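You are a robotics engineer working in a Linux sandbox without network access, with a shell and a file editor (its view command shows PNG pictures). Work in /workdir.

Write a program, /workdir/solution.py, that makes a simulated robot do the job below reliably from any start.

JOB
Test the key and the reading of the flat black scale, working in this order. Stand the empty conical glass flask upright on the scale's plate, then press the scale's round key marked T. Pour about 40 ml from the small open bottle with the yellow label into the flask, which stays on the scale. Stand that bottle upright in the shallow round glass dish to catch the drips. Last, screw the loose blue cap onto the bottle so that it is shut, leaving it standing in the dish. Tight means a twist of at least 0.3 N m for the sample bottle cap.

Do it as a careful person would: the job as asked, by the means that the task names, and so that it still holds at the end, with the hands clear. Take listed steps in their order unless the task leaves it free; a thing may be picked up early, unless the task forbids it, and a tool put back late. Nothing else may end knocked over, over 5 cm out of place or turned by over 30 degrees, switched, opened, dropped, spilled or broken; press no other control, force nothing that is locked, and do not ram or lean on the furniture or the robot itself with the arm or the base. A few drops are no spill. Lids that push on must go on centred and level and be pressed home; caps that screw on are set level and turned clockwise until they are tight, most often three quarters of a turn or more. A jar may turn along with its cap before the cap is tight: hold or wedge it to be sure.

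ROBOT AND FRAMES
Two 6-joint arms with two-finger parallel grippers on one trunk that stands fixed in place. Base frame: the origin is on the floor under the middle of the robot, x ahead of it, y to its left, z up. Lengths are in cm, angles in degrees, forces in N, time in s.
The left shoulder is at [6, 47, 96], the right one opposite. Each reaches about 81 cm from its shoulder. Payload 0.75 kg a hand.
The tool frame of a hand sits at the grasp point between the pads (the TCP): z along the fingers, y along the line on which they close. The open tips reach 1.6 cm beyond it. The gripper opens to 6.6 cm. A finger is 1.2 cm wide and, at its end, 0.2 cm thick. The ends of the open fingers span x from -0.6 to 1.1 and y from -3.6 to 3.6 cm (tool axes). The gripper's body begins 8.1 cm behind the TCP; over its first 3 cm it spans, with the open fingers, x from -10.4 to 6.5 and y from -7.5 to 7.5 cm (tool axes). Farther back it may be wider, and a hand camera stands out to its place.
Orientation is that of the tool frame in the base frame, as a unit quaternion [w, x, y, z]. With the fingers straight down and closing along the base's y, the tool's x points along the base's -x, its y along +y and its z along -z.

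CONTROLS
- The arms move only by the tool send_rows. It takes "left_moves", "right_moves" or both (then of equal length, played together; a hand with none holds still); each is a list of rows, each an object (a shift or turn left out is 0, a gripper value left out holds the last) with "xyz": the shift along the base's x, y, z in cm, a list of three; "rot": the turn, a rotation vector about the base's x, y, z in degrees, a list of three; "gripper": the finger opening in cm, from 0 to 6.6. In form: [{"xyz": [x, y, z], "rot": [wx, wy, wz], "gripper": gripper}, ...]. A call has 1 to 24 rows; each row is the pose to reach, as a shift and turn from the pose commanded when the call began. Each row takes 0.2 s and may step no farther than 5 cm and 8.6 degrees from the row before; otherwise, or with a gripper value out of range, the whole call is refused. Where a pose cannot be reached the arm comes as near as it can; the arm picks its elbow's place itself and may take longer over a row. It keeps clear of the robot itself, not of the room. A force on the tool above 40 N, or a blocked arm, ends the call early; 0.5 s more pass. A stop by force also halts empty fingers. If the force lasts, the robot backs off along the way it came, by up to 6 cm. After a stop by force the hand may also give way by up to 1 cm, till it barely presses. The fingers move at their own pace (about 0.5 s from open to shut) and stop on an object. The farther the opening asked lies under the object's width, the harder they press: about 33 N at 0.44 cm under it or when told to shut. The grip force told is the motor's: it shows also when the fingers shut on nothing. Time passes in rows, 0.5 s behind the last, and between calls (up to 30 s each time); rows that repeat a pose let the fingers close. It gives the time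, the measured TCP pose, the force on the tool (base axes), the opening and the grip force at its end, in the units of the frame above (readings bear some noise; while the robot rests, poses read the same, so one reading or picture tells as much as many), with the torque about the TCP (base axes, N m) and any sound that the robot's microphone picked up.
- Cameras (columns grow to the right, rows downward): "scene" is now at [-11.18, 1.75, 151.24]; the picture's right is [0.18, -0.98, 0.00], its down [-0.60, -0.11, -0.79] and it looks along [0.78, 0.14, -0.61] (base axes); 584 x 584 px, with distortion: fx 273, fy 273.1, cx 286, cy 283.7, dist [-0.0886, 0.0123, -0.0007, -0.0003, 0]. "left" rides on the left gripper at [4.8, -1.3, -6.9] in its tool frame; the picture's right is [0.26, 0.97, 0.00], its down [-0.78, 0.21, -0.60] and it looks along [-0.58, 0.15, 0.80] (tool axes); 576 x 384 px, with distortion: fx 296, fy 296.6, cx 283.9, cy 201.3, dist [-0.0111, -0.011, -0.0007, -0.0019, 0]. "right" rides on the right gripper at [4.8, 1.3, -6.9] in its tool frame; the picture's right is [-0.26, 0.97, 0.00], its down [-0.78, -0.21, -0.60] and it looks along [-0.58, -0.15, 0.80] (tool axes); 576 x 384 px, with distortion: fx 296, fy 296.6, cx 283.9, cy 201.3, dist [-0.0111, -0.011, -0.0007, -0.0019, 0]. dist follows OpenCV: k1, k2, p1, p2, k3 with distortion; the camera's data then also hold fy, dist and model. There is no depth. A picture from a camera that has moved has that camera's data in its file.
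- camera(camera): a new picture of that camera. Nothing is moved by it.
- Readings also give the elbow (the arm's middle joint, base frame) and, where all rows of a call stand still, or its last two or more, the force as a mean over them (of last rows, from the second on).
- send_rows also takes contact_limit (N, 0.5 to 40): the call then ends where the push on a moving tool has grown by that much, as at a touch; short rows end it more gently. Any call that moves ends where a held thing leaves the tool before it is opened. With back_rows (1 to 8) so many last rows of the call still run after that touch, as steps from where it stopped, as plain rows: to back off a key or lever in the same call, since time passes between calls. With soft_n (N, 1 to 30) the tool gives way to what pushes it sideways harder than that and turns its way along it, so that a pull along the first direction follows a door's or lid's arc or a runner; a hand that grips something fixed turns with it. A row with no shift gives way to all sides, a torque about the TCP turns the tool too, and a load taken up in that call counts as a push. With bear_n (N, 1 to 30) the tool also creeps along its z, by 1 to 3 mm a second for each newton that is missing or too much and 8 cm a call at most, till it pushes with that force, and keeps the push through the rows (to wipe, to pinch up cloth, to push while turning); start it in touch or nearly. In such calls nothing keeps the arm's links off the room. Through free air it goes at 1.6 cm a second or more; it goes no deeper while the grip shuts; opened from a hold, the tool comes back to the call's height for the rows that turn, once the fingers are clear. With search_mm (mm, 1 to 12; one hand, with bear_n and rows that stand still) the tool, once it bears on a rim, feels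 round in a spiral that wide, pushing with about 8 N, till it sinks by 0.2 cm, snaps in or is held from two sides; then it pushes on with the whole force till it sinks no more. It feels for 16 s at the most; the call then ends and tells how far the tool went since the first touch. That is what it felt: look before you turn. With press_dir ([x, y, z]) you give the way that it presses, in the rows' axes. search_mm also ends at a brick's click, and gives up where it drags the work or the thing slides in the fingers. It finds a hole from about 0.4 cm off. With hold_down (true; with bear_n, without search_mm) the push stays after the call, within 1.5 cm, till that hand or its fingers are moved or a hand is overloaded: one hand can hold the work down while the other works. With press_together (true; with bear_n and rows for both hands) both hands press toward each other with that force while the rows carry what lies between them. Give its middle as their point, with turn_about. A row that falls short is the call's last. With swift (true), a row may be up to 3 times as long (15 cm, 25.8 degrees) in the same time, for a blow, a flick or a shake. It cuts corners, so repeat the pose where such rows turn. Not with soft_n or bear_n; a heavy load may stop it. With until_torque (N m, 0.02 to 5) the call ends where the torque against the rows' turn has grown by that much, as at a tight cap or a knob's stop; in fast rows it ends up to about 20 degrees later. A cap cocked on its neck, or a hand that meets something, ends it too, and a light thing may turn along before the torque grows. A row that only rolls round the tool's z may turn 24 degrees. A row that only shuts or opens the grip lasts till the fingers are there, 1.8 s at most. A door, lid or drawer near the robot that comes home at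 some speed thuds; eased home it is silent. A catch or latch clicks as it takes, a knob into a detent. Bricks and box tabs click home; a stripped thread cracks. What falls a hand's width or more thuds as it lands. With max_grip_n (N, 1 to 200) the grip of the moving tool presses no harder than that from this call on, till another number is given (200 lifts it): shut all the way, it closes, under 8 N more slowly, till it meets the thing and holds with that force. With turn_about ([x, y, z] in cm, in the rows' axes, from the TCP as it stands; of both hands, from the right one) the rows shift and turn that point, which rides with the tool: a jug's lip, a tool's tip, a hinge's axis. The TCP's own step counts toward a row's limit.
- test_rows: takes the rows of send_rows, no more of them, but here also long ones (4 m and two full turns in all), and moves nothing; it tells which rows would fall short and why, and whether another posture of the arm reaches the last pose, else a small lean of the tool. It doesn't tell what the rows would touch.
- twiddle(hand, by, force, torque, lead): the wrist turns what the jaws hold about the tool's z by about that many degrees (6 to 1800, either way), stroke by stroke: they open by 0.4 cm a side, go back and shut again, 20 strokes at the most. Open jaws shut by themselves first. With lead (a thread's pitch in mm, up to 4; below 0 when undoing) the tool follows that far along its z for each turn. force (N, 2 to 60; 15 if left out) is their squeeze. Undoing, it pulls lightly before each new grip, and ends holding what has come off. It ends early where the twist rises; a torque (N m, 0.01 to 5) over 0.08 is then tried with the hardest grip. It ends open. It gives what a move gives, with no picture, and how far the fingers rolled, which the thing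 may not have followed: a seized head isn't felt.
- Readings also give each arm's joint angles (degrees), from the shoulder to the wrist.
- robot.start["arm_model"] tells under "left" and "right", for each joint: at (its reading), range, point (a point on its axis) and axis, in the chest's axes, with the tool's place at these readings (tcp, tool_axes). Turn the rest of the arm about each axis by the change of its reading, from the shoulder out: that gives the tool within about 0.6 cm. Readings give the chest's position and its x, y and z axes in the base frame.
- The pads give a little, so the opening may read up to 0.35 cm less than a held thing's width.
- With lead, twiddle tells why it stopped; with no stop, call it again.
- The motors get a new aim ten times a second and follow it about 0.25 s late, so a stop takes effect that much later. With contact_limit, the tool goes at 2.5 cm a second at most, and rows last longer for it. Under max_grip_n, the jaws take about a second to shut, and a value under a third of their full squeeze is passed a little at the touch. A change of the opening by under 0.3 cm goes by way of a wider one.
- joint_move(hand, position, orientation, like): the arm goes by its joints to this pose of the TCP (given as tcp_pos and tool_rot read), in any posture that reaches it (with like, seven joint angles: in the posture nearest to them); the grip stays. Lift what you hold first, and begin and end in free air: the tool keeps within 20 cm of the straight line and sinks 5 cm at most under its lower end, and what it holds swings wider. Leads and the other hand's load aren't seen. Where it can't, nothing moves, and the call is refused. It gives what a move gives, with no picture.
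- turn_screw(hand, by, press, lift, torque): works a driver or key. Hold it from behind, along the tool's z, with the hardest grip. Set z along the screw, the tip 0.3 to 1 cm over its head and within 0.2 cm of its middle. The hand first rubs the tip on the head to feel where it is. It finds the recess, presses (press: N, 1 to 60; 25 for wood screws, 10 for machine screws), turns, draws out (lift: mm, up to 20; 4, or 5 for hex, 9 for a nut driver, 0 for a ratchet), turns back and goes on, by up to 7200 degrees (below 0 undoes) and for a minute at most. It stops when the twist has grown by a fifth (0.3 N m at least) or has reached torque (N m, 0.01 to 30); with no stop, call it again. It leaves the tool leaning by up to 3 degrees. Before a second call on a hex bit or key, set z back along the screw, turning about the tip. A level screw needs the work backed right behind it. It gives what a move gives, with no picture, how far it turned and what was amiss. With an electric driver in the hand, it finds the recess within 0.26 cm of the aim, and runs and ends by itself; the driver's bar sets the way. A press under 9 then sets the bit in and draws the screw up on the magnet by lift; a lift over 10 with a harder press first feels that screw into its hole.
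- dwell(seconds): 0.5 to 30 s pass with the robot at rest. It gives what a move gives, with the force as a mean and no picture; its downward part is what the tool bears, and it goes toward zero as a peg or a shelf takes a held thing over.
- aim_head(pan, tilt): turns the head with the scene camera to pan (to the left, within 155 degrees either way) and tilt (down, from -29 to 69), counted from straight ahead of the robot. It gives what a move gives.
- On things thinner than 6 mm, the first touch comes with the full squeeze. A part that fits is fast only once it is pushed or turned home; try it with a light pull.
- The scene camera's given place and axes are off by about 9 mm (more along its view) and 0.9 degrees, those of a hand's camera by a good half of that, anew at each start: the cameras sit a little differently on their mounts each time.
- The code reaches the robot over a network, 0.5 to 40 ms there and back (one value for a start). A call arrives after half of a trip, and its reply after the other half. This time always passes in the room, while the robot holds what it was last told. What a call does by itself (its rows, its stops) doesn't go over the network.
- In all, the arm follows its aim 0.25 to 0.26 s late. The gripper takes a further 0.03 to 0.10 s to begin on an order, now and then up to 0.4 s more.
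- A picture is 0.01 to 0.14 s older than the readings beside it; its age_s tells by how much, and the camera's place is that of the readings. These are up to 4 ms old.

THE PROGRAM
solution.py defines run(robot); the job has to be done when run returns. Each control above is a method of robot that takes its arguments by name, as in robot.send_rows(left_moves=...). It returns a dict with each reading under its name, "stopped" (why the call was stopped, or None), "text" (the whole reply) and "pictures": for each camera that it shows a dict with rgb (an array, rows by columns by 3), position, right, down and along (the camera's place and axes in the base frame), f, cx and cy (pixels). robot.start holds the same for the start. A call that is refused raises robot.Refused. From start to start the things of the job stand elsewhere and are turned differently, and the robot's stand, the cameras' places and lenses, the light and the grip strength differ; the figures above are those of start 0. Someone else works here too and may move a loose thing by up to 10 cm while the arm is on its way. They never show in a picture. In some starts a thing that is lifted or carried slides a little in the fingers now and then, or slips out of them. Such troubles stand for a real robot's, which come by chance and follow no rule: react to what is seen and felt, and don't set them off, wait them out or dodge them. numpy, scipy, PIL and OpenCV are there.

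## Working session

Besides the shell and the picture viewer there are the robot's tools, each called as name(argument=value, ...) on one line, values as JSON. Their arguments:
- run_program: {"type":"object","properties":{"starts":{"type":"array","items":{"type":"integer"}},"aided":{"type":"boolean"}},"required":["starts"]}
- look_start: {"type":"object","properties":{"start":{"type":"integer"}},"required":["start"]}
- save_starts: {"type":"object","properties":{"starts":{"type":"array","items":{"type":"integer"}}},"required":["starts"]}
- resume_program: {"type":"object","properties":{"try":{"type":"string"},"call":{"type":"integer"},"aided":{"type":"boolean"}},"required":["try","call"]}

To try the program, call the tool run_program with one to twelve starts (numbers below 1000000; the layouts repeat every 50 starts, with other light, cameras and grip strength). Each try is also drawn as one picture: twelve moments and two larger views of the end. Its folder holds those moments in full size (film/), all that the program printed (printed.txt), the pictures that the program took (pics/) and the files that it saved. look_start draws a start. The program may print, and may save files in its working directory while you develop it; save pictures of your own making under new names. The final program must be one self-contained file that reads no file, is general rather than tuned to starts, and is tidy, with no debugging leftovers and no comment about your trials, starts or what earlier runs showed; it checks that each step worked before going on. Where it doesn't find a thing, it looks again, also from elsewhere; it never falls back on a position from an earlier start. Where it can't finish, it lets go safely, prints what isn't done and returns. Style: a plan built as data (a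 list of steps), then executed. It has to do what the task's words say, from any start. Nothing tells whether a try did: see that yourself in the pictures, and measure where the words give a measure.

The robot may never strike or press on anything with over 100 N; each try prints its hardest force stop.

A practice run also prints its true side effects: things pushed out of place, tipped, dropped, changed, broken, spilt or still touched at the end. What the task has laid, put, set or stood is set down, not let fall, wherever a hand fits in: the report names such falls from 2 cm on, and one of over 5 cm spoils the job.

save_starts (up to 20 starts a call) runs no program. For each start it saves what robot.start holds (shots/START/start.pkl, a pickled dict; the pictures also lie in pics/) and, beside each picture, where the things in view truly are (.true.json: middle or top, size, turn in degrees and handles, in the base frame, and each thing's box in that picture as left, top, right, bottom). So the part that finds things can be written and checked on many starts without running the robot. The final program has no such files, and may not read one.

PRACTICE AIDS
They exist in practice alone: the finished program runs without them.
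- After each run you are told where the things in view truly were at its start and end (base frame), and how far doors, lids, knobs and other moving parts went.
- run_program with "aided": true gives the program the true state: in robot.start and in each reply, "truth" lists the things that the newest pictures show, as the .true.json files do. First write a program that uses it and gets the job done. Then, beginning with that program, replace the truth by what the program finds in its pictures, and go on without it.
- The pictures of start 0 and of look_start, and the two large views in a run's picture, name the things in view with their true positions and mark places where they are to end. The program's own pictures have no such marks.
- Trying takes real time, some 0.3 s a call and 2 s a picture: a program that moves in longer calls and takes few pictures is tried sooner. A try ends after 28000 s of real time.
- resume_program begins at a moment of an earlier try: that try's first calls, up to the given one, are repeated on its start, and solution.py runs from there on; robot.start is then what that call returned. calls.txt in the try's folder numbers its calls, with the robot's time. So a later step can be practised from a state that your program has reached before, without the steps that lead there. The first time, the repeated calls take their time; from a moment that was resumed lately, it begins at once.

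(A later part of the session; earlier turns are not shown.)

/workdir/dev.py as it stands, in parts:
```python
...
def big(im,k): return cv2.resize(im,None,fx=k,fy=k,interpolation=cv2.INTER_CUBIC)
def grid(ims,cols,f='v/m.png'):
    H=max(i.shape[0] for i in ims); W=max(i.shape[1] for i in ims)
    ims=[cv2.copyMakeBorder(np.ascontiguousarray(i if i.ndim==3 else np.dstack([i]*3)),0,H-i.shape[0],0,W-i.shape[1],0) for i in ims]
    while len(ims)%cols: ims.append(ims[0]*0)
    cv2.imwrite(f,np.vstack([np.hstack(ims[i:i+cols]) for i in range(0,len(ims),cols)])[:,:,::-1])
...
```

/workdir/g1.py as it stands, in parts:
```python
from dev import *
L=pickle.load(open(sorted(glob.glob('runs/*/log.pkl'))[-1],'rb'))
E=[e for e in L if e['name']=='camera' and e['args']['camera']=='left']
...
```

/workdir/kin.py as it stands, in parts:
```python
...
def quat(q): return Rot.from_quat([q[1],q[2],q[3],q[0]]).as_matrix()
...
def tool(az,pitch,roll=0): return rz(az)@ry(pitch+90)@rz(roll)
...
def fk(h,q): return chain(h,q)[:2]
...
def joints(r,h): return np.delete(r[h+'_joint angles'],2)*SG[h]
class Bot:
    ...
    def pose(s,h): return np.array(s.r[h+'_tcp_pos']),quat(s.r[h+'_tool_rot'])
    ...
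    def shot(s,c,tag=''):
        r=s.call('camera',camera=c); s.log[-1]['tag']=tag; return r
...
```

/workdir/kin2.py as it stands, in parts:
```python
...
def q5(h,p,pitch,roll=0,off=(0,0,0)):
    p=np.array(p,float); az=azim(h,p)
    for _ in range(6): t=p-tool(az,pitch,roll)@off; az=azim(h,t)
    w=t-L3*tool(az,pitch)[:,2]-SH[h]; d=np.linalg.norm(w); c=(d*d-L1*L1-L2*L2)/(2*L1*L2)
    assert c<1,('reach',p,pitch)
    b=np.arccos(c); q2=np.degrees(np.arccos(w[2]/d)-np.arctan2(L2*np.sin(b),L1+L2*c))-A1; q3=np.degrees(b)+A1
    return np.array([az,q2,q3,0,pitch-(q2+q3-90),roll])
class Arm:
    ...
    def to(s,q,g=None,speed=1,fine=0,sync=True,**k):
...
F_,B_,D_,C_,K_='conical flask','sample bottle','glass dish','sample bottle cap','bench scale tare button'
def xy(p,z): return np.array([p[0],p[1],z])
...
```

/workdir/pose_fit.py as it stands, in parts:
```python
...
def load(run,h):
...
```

View /workdir/v/m.png

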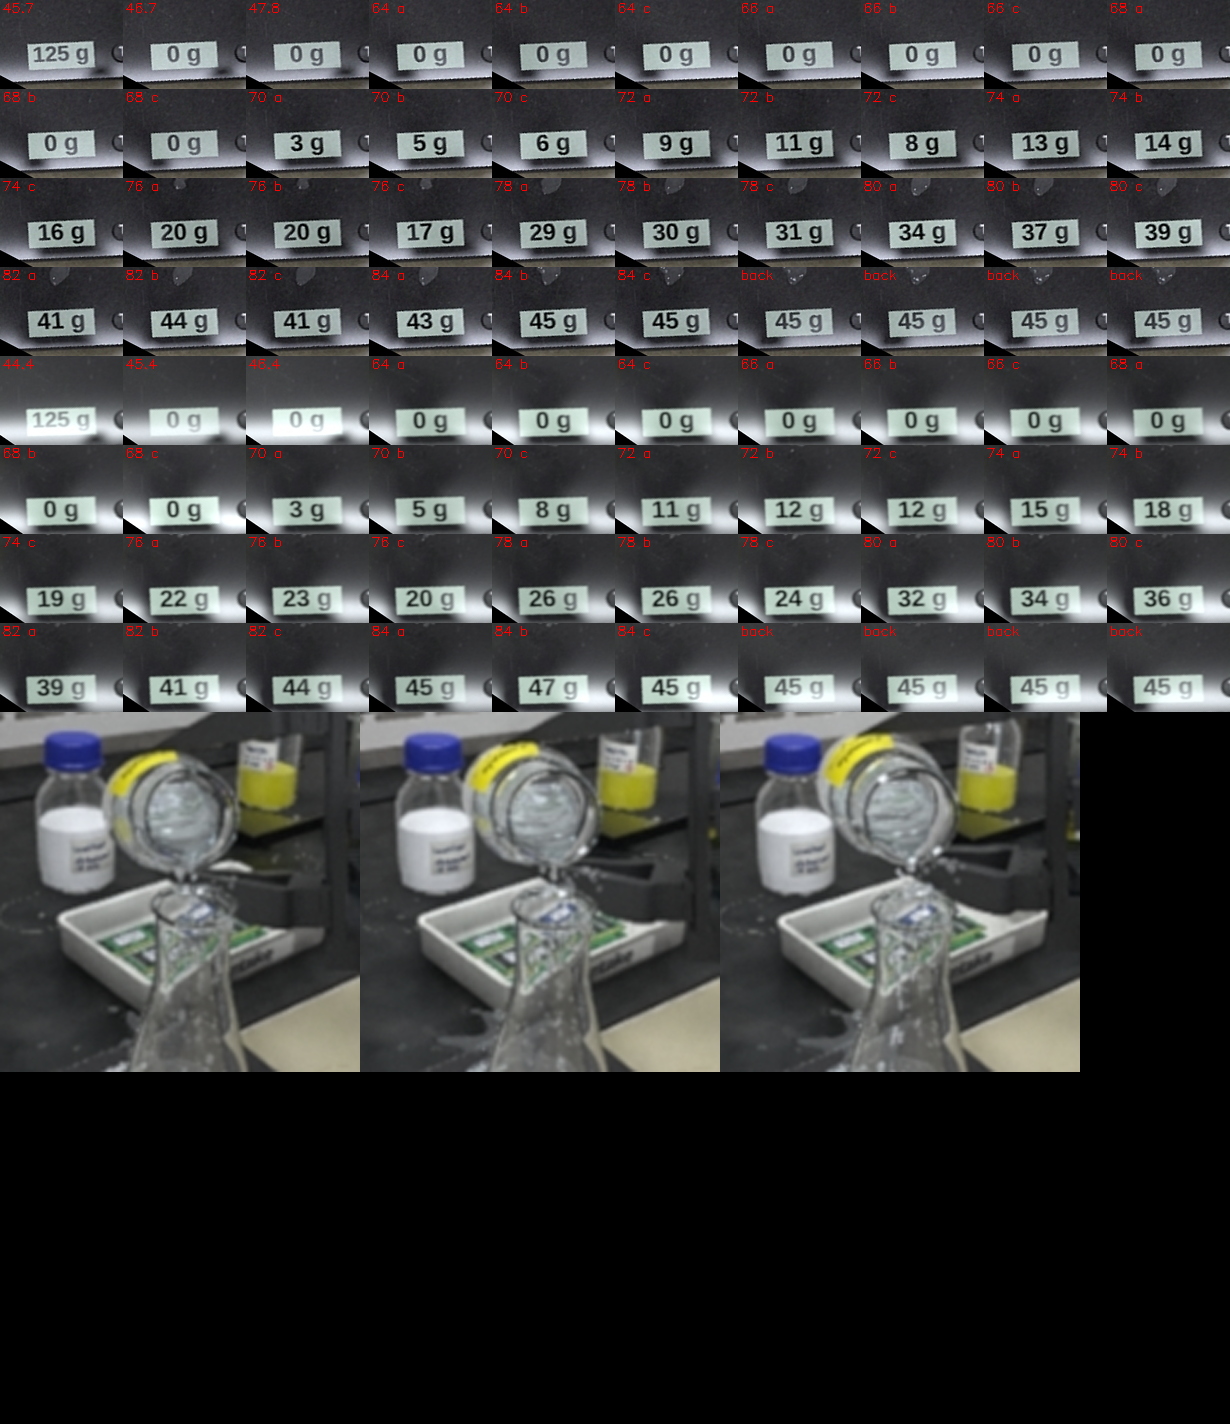

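```bash
cd /workdir
python3 - <<'E'
from dev import *
import kin
L=pickle.load(open('runs/011_start4/log.pkl','rb')); ax=np.array([-.89,0,-.456]); th={}; ims=[]
for e in L:
    for t in e['r']['truth']: th[t['name']]=t
    if str(e.get('tag','')).endswith((' a',' c')):
        s=e['state']; a=quat(s['right_tool_rot'])@ax; d=np.array([0,0,-1])+a*a[2]; d/=np.linalg.norm(d); B=th['sample bottle']
        lip=np.array(B['centre'])+4.68*a+1.8*d-th['conical flask']['centre']-[0,0,7.25]; u=a*[1,1,0]; u/=np.linalg.norm(u)
        if int(e['tag'][:2])>66: print(e['tag'],s['clock'],B['tilt'],'along %.2f side %.2f up %.2f'%(lip@u,np.cross(u,lip)[2],lip[2]),kin.joints(s,'right'))
    if e['name']=='camera' and e['args']['camera']!='left' and 100<e['state']['clock']<150:
        im=e['r']['pictures'][e['args']['camera']]['rgb']; ims.append(big(im[170:266,240:336],4) if e['args']['camera']=='scene' else im[:,80:464])
grid(ims,4)
D=[]
for f in glob.glob('runs/0[01][5-9,1]*/log.pkl'):
    for e in pickle.load(open(f,'rb')):
        if e['name']=='send_rows':
            h='left' if 'left_moves' in e['args'] else 'right'; D.append((kin.joints(e['r'],h)[2],np.linalg.norm(e['r'][h+'_wrist_force']),bool(e['r']['stopped'])))
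D=np.array(D)
for a in range(10,100,6):
    m=(D[:,0]>=a)&(D[:,0]<a+6); print(a,m.sum(),D[m,1].max().round() if m.any() else 0,D[m,2].sum(),end=' | ')
E
```

```text
68 a 103.7 69 along 0.08 side -0.14 up 2.62 [ 40.3  25.5  82.9  -2.6 -10.6 -66.8]
68 c 107.8 69 along 0.08 side -0.14 up 2.74 [ 40.3  25.6  82.6  -2.6 -10.5 -66.8]
70 a 109.7 70 along 0.17 side -0.12 up 1.99 [ 40.3  25.6  83.1  -3.2 -10.  -68.5]
70 c 113.7 70 along 0.08 side -0.16 up 2.09 [ 40.3  25.7  82.8  -2.7  -9.8 -68.9]
72 a 115.4 73 along 0.20 side -0.20 up 2.30 [ 40.4  25.4  82.7  -2.1 -10.1 -71.8]
72 c 119.5 73 along 0.20 side -0.20 up 2.57 [ 40.4  25.3  82.5  -1.9 -10.1 -72.1]
74 a 121.3 75 along 0.28 side -0.14 up 2.38 [ 40.4  25.2  82.6  -3.5 -10.2 -73. ]
74 c 125.4 75 along 0.15 side -0.08 up 2.18 [ 40.3  25.3  82.7  -3.6 -10.3 -73. ]
76 a 127.3 77 along 0.35 side -0.12 up 2.32 [ 40.5  25.   82.6  -2.   -9.9 -76.5]
76 c 131.4 77 along 0.26 side -0.14 up 2.40 [ 40.5  25.1  82.4  -2.4  -9.9 -76.3]
78 a 133.1 79 along 0.33 side -0.12 up 1.68 [ 40.5  25.2  82.5  -3.3  -8.9 -77.6]
78 c 137.1 79 along 0.30 side -0.02 up 1.69 [ 40.5  25.1  82.7  -3.6  -8.9 -77.2]
80 a 138.8 81 along 0.28 side -0.29 up 2.47 [ 40.4  25.   81.4  -5.   -8.7 -78. ]
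80 c 142.8 81 along 0.24 side -0.20 up 2.57 [ 40.4  24.9  81.6  -5.1  -8.9 -78. ]
82 a 144.6 83 along 0.33 side -0.26 up 2.20 [ 40.6  24.8  81.5  -2.8  -8.3 -82.7]
82 c 148.7 83 along 0.43 side -0.21 up 2.31 [ 40.7  24.7  81.7  -2.4  -8.4 -83. ]
84 a 150.3 85 along 0.33 side -0.31 up 2.14 [ 40.6  24.9  81.   -5.   -7.8 -82.7]
84 c 154.4 85 along 0.33 side -0.31 up 2.43 [ 40.7  24.8  80.8  -4.9  -7.7 -82.7]
10 15 13.0 0.0 | 16 20 26.0 0.0 | 22 9 30.0 0.0 | 28 7 32.0 1.0 | 34 15 38.0 7.0 | 40 17 37.0 0.0 | 46 9 28.0 0.0 | 52 15 29.0 0.0 | 58 14 27.0 0.0 | 64 39 26.0 0.0 | 70 33 23.0 0.0 | 76 15 23.0 0.0 | 82 57 23.0 0.0 | 88 28 21.0 0.0 | 94 9 19.0 0.0 | 
```

View /workdir/v/m.png

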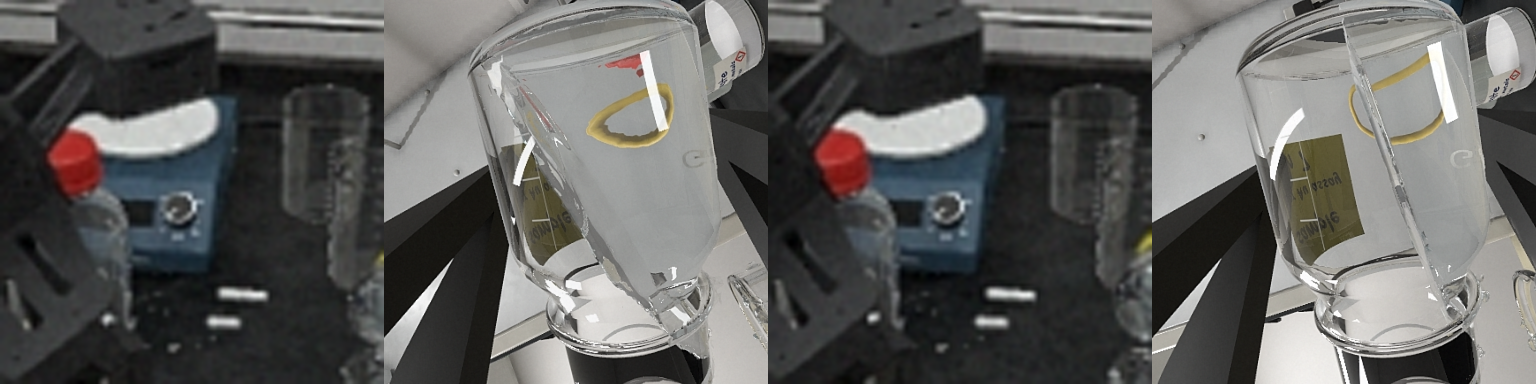

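```bash
cd /workdir; python3 - <<'E'
from dev import *
ims=[]
for run in('011_start4','011_start0'):
  L=pickle.load(open(f'runs/{run}/log.pkl','rb'))
  for e in L:
    if e['name']=='camera' and e['args']['camera']=='right' and 100<e['state']['clock']<158:
        ims.append(big(e['r']['pictures']['right']['rgb'][200:,330:560],2.6))
  for e in L:
    if e.get('tag') in('82 a',): ims.append(big(e['r']['pictures']['left']['rgb'][45:275,200:400],2.1)[::-1,::-1])
grid(ims,3)
E
```

```text
(no output)
```

View /workdir/v/m.png

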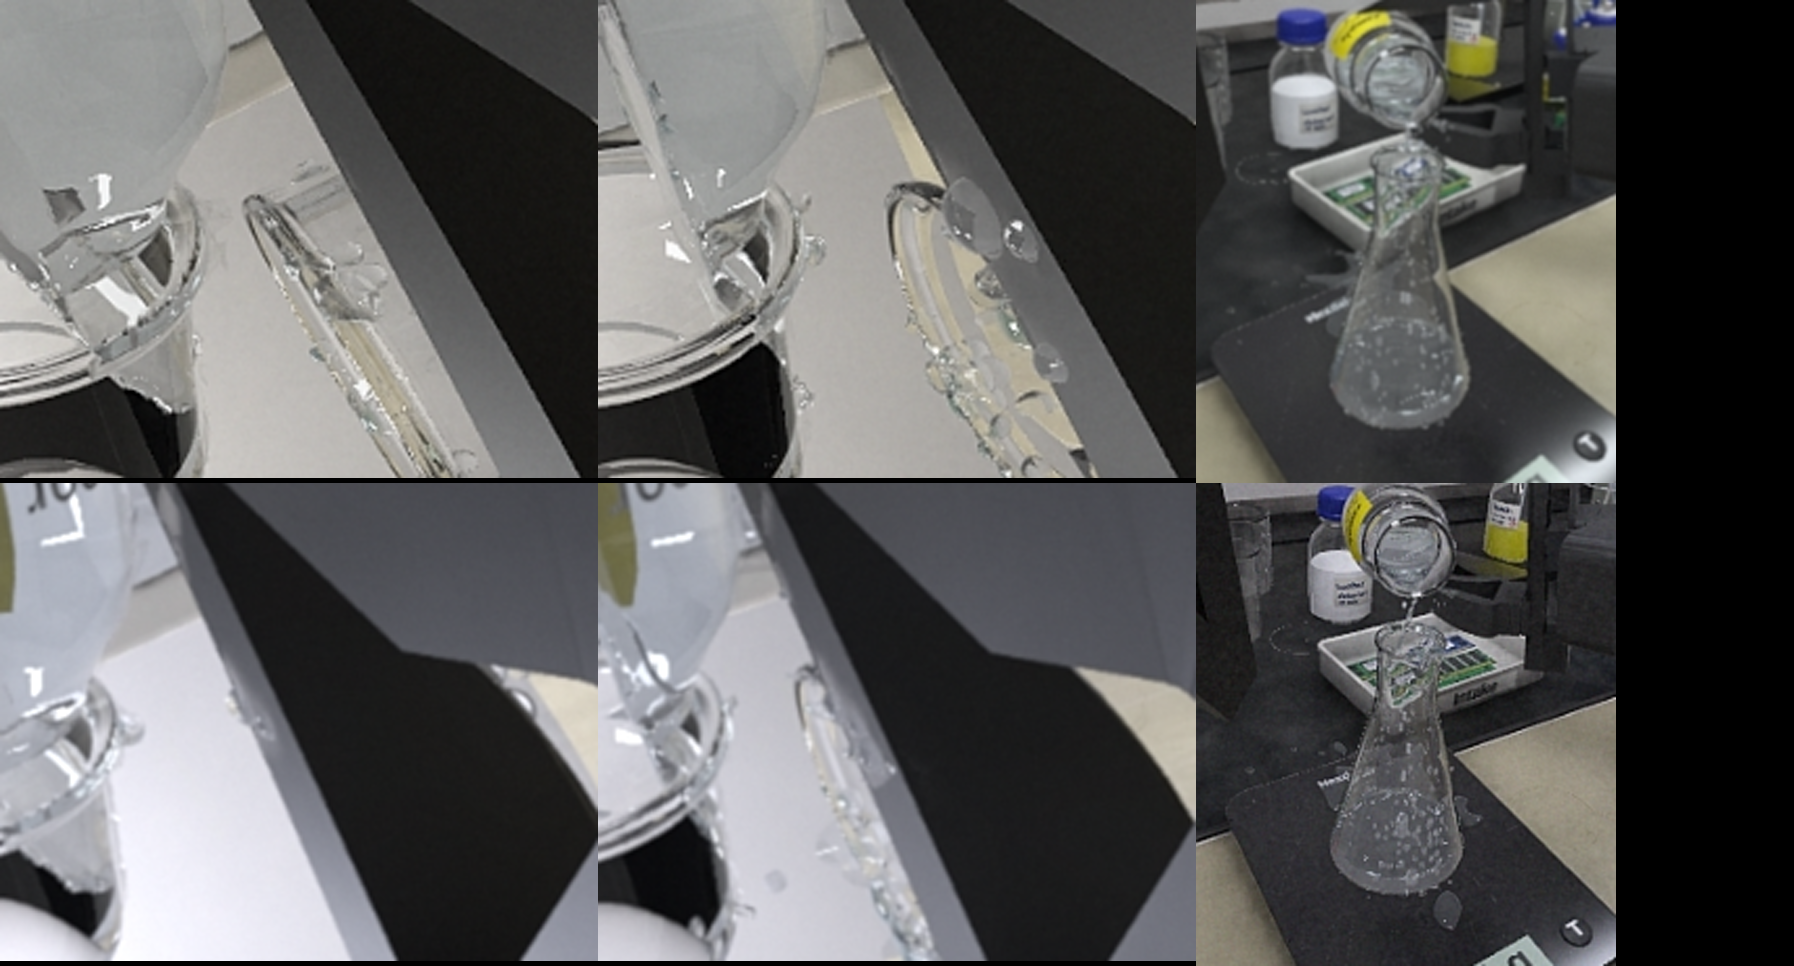

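```bash
cd /workdir; cat > e7.py <<'E'
def main(b):
    h='right'; R=Arm(b,h,np.array([-.1,0,1.5,0,.2,.1])); L=Arm(b,'left',np.array([0,2,.3,0,0,0])); F=b.T(F_)
    cen=np.array([-1.39,.89,.1]); ax=np.array([-.89,0,-.456]); p,Rm=b.pose(h); corr=p+Rm@cen-b.T(B_)
    def pour_q(tilt,lip,phi=8):
        th=np.arcsin(-ax[2]); ph=np.radians(phi)
        roll=-np.degrees(np.arccos((np.cos(np.radians(tilt))-np.sin(th)*np.sin(ph))/np.cos(th)/np.cos(ph)))
        T=tool(0,phi,roll); dn=-T[2]; dn=dn-ax*(dn@ax); dn/=np.linalg.norm(dn)
        q=q5(h,lip,phi,roll,cen+4.68*ax+1.8*dn); a=fk(h,q)[1]@ax; a[2]=0; a/=np.linalg.norm(a)
        return q5(h,lip+ALONG*a+corr,phi,roll,cen+4.68*ax+1.8*dn)
    def rep(tag):
        a=b.pose(h)[1]@ax; d=np.array([0,0,-1])+a*a[2]; d/=np.linalg.norm(d); lip=b.T(B_)+4.68*a+1.8*d-b.T(F_)-[0,0,7.25]; u=a*[1,1,0]; u/=np.linalg.norm(u)
        print(tag,b.r['clock'],len(b.log),b.th[B_]['tilt'],'along %.2f side %.2f up %.2f'%(lip@u,np.cross(u,lip)[2],lip[2]))
    q0=L.q()
    L.to(q5('left',xy(F,112),20,90,(-1,1,13))); L.to(q5('left',xy(F,107),10,90,(-1,1,7)))
    R.to(pour_q(64,xy(F,109)),fine=1,speed=.5); p,Rm=b.pose(h); corr=p+Rm@cen-b.T(B_)
    R.to(pour_q(66,xy(F,108)),fine=2,speed=.5); rep('ready'); b.shot('left','ready')
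    for t in (71,75,80):
        R.to(pour_q(t,xy(F,108)),sync=False,speed=.5); rep(t)
        for i in range(4): b.shot('left',f'{t} {i}'); time.sleep(.5)
    R.to(pour_q(62,xy(F,109)),sync=False); b.shot('left','back'); L.to(q5('left',xy(F,112),20,90,(-1,1,13))); L.to(q0); b.shot('left')
    print(' '*900)
ALONG=0
E
cat kin.py kin2.py e7.py > solution.py
```

```text
(no output)
```

resume_program(try="runs/011_start4", call=72, aided=true)

```text
start 4: the program ran to its end; ended at 112 s after 30 calls; force stops 0; side effects: sample bottle tipped; sample bottle is still touched; sample bottle does not stay where it was left; picture: runs/012_start4/film.png
truly, at the start (base frame, cm): conical flask middle [45.4, 29.2, 97.2], turned 124.0 degrees; bench scale pan top [50.8, 0.0, 91.8], turned -90.0 degrees; bench scale tare button middle [40.4, -5.5, 91.9], slid to -0.0 (shut 0.0, open 0.2); sample bottle middle [49.9, -22.6, 94.7], turned 54.0 degrees; glass dish middle [36.7, -20.3, 90.7], turned 16.0 degrees; hood light switch middle [50.9, 45.0, 130.0], turned to 14.0 degrees (shut -14.0, open 14.0); fan switch middle [50.9, 45.0, 137.0], turned to 14.0 degrees (shut -14.0, open 14.0); memory module middle [68.8, -45.9, 93.3], turned -116.0 degrees
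truly, at the end (base frame, cm): conical flask middle [50.6, -0.2, 99.0], turned 102.0 degrees; bench scale pan top [50.8, 0.0, 91.8], turned -90.0 degrees; bench scale tare button middle [40.4, -5.5, 91.9], slid to -0.0 (shut 0.0, open 0.2); sample bottle middle [55.4, -2.2, 108.2], turned 80.0 degrees; glass dish middle [36.7, -20.3, 90.7], turned 16.0 degrees; bench scale middle [49.0, 0.0, 90.9], turned -90.0 degrees; memory module middle [66.2, -14.5, 90.5], turned -85.0 degrees; intake tray middle [69.5, -15.0, 91.6], turned -86.0 degrees; memory module middle [69.6, -15.2, 90.5], turned -87.0 degrees; laptop memory module middle [72.8, -10.5, 90.5], turned -86.0 degrees; sample bottle cap middle [32.5, -5.0, 91.2], turned -90.0 degrees; waste bottle cap middle [71.5, 21.5, 106.4], turned -90.0 degrees; short stir bar middle [77.0, 11.0, 90.4], turned -90.0 degrees; waste bottle middle [71.5, 21.5, 98.6], turned -90.0 degrees; water bottle cap middle [86.5, -13.0, 102.9], turned -90.0 degrees; long stir bar middle [81.0, 10.0, 90.4], turned -90.0 degrees
truly, parts that move: bench scale tare button slides from 0 (shut) to 2 (open) mm: -0 at the start, -0 to 2 on the way, -0 at the end; hood light switch turns from -14 (shut) to 14 (open) degrees: 14 at the start, 14 to 14 on the way, 14 at the end; fan switch turns from -14 (shut) to 14 (open) degrees: 14 at the start, 14 to 14 on the way, 14 at the end; stirrer speed dial turns from 0 (shut) to 270 (open) degrees: 0 at the start, 0 to 0 on the way, 0 at the end
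  fine [0.75 0.17]
  fine [0.18 0.13 0.27]
ready 92.1 8 67 along -0.23 side -0.01 up 1.72
71 93.5 10 72 along -0.23 side -0.05 up 1.78
75 96.6 15 76 along -0.21 side -0.12 up 1.94
80 100.0 20 81 along 0.12 side -0.21 up 1.99
```

```bash
cd /workdir; cat > g2.py <<'E'
from dev import *
L=pickle.load(open(sorted(glob.glob('runs/*/log.pkl'))[-1],'rb'))
E=[e for e in L if e['name']=='camera']; ims=[]
for e in E:
    im=e['r']['pictures']['left']['rgb']
    im=np.ascontiguousarray(big(np.rot90(im[30:210,170:370],1),2)) if e is not E[-1] else big(im[0:200,150:330],2)[::-1,::-1].copy()
    cv2.putText(im,str(e['tag']),(2,14),0,.5,(255,0,0)); ims.append(im)
grid(ims,5)
E
python3 g2.py
```

```text
(no output)
```

View /workdir/v/m.png

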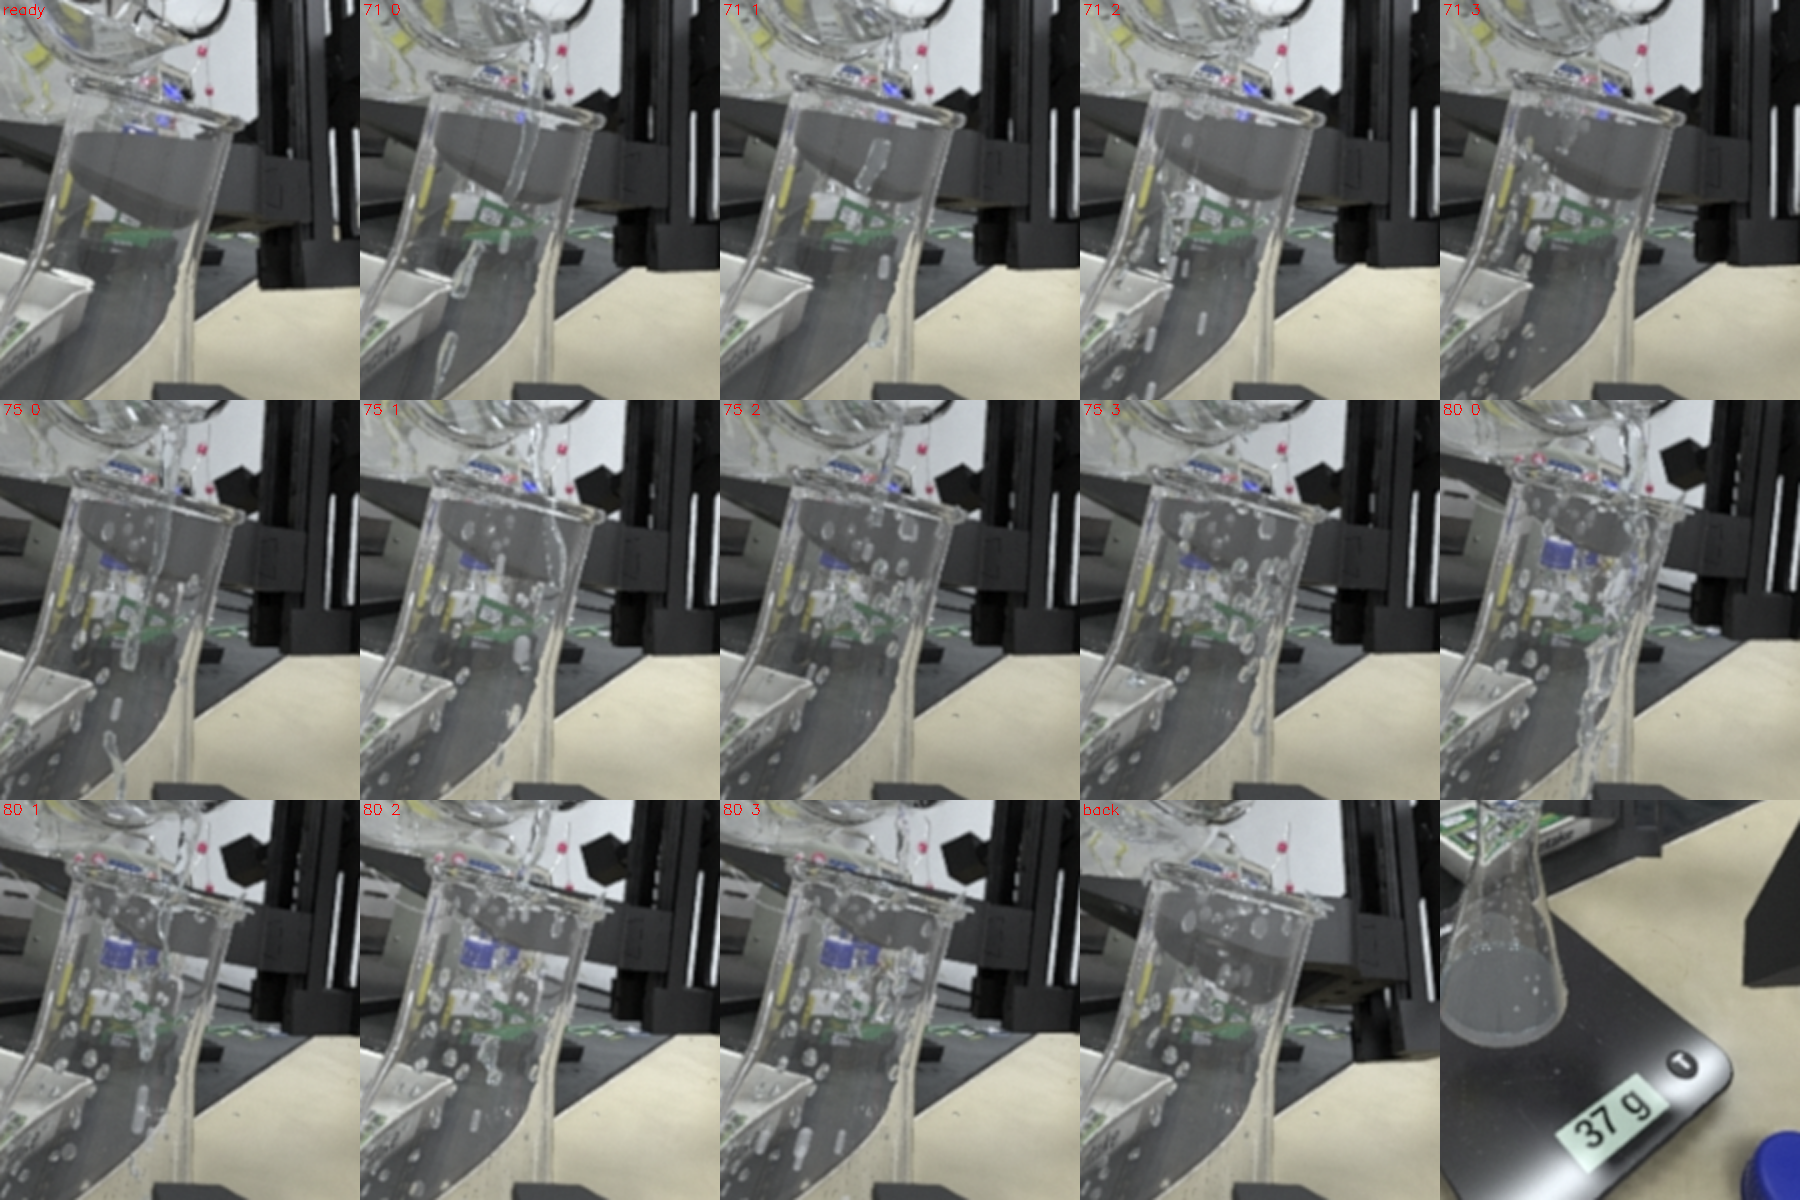

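```bash
cd /workdir && ls && cat kin.py kin2.py
```

```text
dev.py
e1.py
e2.py
e3.py
e4.py
e5.py
e6.py
e7.py
errfit.py
g1.py
g2.py
kin.py
kin2.py
lag.py
m.py
mont.py
pics
pose_fit.py
runs
sh.py
shots
solution.py
start0
tab.py
v
import time, pickle, atexit
import numpy as np
from scipy.spatial.transform import Rotation as Rot
np.set_printoptions(precision=2,suppress=True,linewidth=200)
def quat(q): return Rot.from_quat([q[1],q[2],q[3],q[0]]).as_matrix()
def rv(v): return Rot.from_rotvec(np.asarray(v,float),degrees=True).as_matrix()
def vr(R): return Rot.from_matrix(R).as_rotvec(degrees=True)
def rx(a): return rv([a,0,0])
def ry(a): return rv([0,a,0])
def rz(a): return rv([0,0,a])
def tool(az,pitch,roll=0): return rz(az)@ry(pitch+90)@rz(roll)
SH={'left':np.array([6,47,96.]),'right':np.array([6,-47,96.])}
SG={'left':np.array([-1,1,1,-1,1,-1]),'right':np.ones(6)}
UP=np.array([5.955,0,30]); L1=np.linalg.norm(UP); A1=np.degrees(np.arctan2(UP[0],UP[2])); L2=30.; L3=19.98
LO=np.array([-175,-104,11.3,-175,-105,-175]); HI=np.array([175,70,178,175,126,175])
def chain(h,q):
    R1=rz(q[0]); R2=R1@ry(q[1]); e=SH[h]+R2@UP; R3=R2@ry(q[2]-90); w=e+R3[:,0]*L2
    R4=R3@rx(q[3]); R5=R4@ry(q[4]); R=R5@ry(90)@rz(q[5]); p=w+L3*R[:,2]
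    ax=np.array([[0,0,1],R1[:,1],R1[:,1],R3[:,0],R4[:,1],R[:,2]]); pt=np.array([SH[h],SH[h],e,w,w,w])
    return p,R,ax,pt
def fk(h,q): return chain(h,q)[:2]
def jac(h,q):
    p,R,ax,pt=chain(h,q); return np.r_[np.cross(ax,p-pt).T,ax.T]
def ik(h,p,R,near):
    w=np.asarray(p)-L3*R[:,2]-SH[h]; q1=np.degrees(np.arctan2(w[1],w[0])); d=np.linalg.norm(w)
    c=(d*d-L1*L1-L2*L2)/(2*L1*L2)
    if c>1: return None
    b=np.arccos(c); q2=np.degrees(np.arccos(w[2]/d)-np.arctan2(L2*np.sin(b),L1+L2*c))-A1; q3=np.degrees(b)+A1
    M=(rz(q1)@ry(q2+q3-90)).T@R@ry(-90)
    a=Rot.from_matrix(M).as_euler('XYX',degrees=True)
    o=[np.r_[q1,q2,q3,(v+180)%360-180] for v in (a,a*[1,-1,1]+[180,0,180])]
    o=[q for q in o if (q>=LO).all() and (q<=HI).all()]
    return min(o,key=lambda q:abs(q-near).sum()) if o else None
def joints(r,h): return np.delete(r[h+'_joint angles'],2)*SG[h]
class Bot:
    def __init__(s,robot):
        s.robot=robot; s.r=robot.start; s.log=[]; s.th={}; s.note(s.r)
        s.cmd={h:s.pose(h) for h in SH}
        if s.r['clock']==0: s.cmd={h:(SH[h]+[24,0,20],tool(0,90)) for h in SH}
    def note(s,r):
        for t in r.get('truth',[]): s.th[t['name']]=t
    def T(s,n): t=s.th[n]; return np.array(t.get('centre',t.get('top')))
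    def pose(s,h): return np.array(s.r[h+'_tcp_pos']),quat(s.r[h+'_tool_rot'])
    def q(s,h): return joints(s.r,h)
    def call(s,name,**k):
        r=getattr(s.robot,name)(**k); s.note(r)
        if 'clock' in r: s.r=r
        s.log.append(dict(name=name,args=k,r=r,state=s.r))
        if r['stopped']: print('STOPPED',r['stopped'])
        extra={a:b for a,b in r.items() if not a.startswith(('left_','right_','chest','head','left joints','right joints')) and a not in('stopped','text','clock','truth','pictures','taken')}
        if extra: print('EXTRA',extra)
        return r
    def shot(s,c,tag=''):
        r=s.call('camera',camera=c); s.log[-1]['tag']=tag; return r
    def rows(s,h,poses,g=None,**k):
        for i in range(0,len(poses),24):
            p0,R0=s.cmd[h]; part=poses[i:i+24]
            rows=[{'xyz':[float(v) for v in p-p0],'rot':[float(v) for v in vr(R@R0.T)]} for p,R in part]
            if g is not None: rows[0]['gripper']=g
            r=s.call('send_rows',**{h+'_moves':rows},**k)
            s.cmd[h]=part[-1]
            if r['stopped']: s.cmd[h]=s.pose(h)
            s.log[-1]['cmd']=(h,s.cmd[h])
            if r['stopped']: break
        return r
    def line(s,h,p,R=None,g=None,v=2,w=6,**k):
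        p0,R0=s.cmd[h]; p=np.array(p,float); R=R0 if R is None else R; a=vr(R@R0.T)
        n=int(max(np.linalg.norm(p-p0)/v,np.linalg.norm(a)/w))+1
        assert ik(h,p,R,s.q(h)) is not None,(p,R)
        return s.rows(h,[(p0+(p-p0)*i/n,rv(a*i/n)@R0) for i in range(1,n+1)],g,**k)
    def jmove(s,h,q,g=None,**k):
        q0=ik(h,*s.cmd[h],s.q(h)); n=int(np.abs(q-q0)@[.3,.25,.2,.12,.15,.12]*.7)+1
        while True:
            P=[fk(h,q0+(q-q0)*i/n) for i in range(n+1)]
            if all(np.linalg.norm(a[0]-b[0])<4 and np.linalg.norm(vr(a[1]@b[1].T))<8 for a,b in zip(P,P[1:])): break
            n+=1
        return s.rows(h,P[1:],g,**k)
    def go(s,h,p,R,g=None,**k):
        q=ik(h,p,R,s.q(h)); assert q is not None,(p,R)
        return s.jmove(h,q,g,**k)
    def grip(s,h,g,**k): return s.rows(h,[s.cmd[h]]*2,g,**k)
    def show(s,h,tag=''):
        r=s.r; print(tag,'t',r['clock'],h,'p',s.pose(h)[0],'lag',s.pose(h)[0]-s.cmd[h][0],vr(s.pose(h)[1]@s.cmd[h][1].T),'F',r[h+'_wrist_force'],'M',r[h+'_torque'],'open',r[h+'_opening'],r[h+'_gripper_force'])
    def thing(s,n): t=s.th[n]; print('   ',n,t['centre'],t.get('yaw'),t.get('tilt'),t.get('foot_top_z'),{k:v for k,v in t.items() if k not in('name','centre','yaw','tilt','foot_top_z','size')})
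    def save(s): pickle.dump(s.log,open('log.pkl','wb'))
def azim(h,p): return np.degrees(np.arctan2(p[1]-SH[h][1],p[0]-SH[h][0]))
def run(robot):
    b=Bot(robot)
    try: main(b)
    finally: b.save()
def band(h,q):
    d=np.linalg.norm((fk(h,q)[0]-SH[h])[:2])
    return np.array([[-.12,-.1,-.1,0,-.4,-.15],[.15,.042*d,.023*d,0,.25,.15]])
def q5(h,p,pitch,roll=0,off=(0,0,0)):
    p=np.array(p,float); az=azim(h,p)
    for _ in range(6): t=p-tool(az,pitch,roll)@off; az=azim(h,t)
    w=t-L3*tool(az,pitch)[:,2]-SH[h]; d=np.linalg.norm(w); c=(d*d-L1*L1-L2*L2)/(2*L1*L2)
    assert c<1,('reach',p,pitch)
    b=np.arccos(c); q2=np.degrees(np.arccos(w[2]/d)-np.arctan2(L2*np.sin(b),L1+L2*c))-A1; q3=np.degrees(b)+A1
    return np.array([az,q2,q3,0,pitch-(q2+q3-90),roll])
class Arm:
    def __init__(s,b,h,lag=None):
        s.b,s.h=b,h; s.trim=np.zeros((2,6)); s.goal=s.q()
        if lag is not None: b.cmd[h]=fk(h,s.goal-lag)
        s.aim=s.goal-lag if lag is not None else ik(h,*b.cmd[h],s.goal)
    def q(s):
        q=s.b.q(s.h); return q+np.degrees(np.linalg.pinv(jac(s.h,q)[:3],.03)@(s.b.pose(s.h)[0]-fk(s.h,q)[0]))
    def play(s,Q,g=None,sync=True,**k):
        b,h=s.b,s.h; q0=s.q(); prev=q0 if sync else s.goal; lag=prev-s.aim; way=np.zeros(6); A=[s.aim]
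        for q in Q:
            e=band(h,q)+s.trim; d=q-prev; m=abs(d)>.06; way=np.where(m,np.sign(d),way); prev=np.where(m,q,prev)
            lag=np.where(way>0,e[0],np.where(way<0,e[1],lag)); a=q-lag; a[2]=max(a[2],12)
            (p0,R0),(p1,R1)=fk(h,A[-1]),fk(h,a); n=int(max(np.linalg.norm(p1-p0)/4.5,np.linalg.norm(vr(R1@R0.T))/8))+1
            A+=list(np.linspace(A[-1],a,n+1)[1:])
        r=b.rows(h,[fk(h,a) for a in A[1:]],g,**k); s.goal=Q[-1]; s.aim=A[-1]; q=s.q()
        if r['stopped']: s.aim=s.goal=q
        elif sync:
            seen=q-s.aim-band(h,q)
            for i,w in enumerate((1,-1)):
                m=(way==w)&(((q-q0)*w>.1)|((seen[i]-s.trim[i])*w<0)); m[[3,5]]=False
                s.trim[i]=np.where(m,np.clip(s.trim[i]+[.7,.9,.7,0,.4,0]*(seen[i]-s.trim[i]),-.8,.8),s.trim[i])
        return r
    def to(s,q,g=None,speed=1,fine=0,sync=True,**k):
        q0=s.q() if sync else s.goal; (p0,R0),(p1,R1)=fk(s.h,q0),fk(s.h,q)
        n=int(max(np.linalg.norm(p1-p0)/2,np.linalg.norm(vr(R1@R0.T))/4,abs(q-q0)[:3].max()/4)/speed+1.7)
        r=s.play([q0+(q-q0)*(.5-.5*np.cos(np.pi*i/n)) for i in range(1,n+1)],g,sync,**k)
        E=[s.b.pose(s.h)[0]-p1]
        for _ in range(fine):
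            if np.linalg.norm(E[-1])>.12 and not r['stopped']: r=s.play([q]); E.append(s.b.pose(s.h)[0]-p1)
        if fine: print('  fine',np.linalg.norm(E,axis=1))
        return r
    def grip(s,g,**k): return s.b.grip(s.h,g,**k)
    def show(s,tag=''):
        b,h=s.b,s.h; r=b.r; print(tag,'t',r['clock'],'n',len(b.log),'p',b.pose(h)[0],'err',b.pose(h)[0]-fk(h,s.goal)[0],'F',r[h+'_wrist_force'],'M',r[h+'_torque'],'op',r[h+'_opening'],r[h+'_gripper_force'])
F_,B_,D_,C_,K_='conical flask','sample bottle','glass dish','sample bottle cap','bench scale tare button'
def xy(p,z): return np.array([p[0],p[1],z])
def out(h,p): return rz(azim(h,p))[:,0]
```

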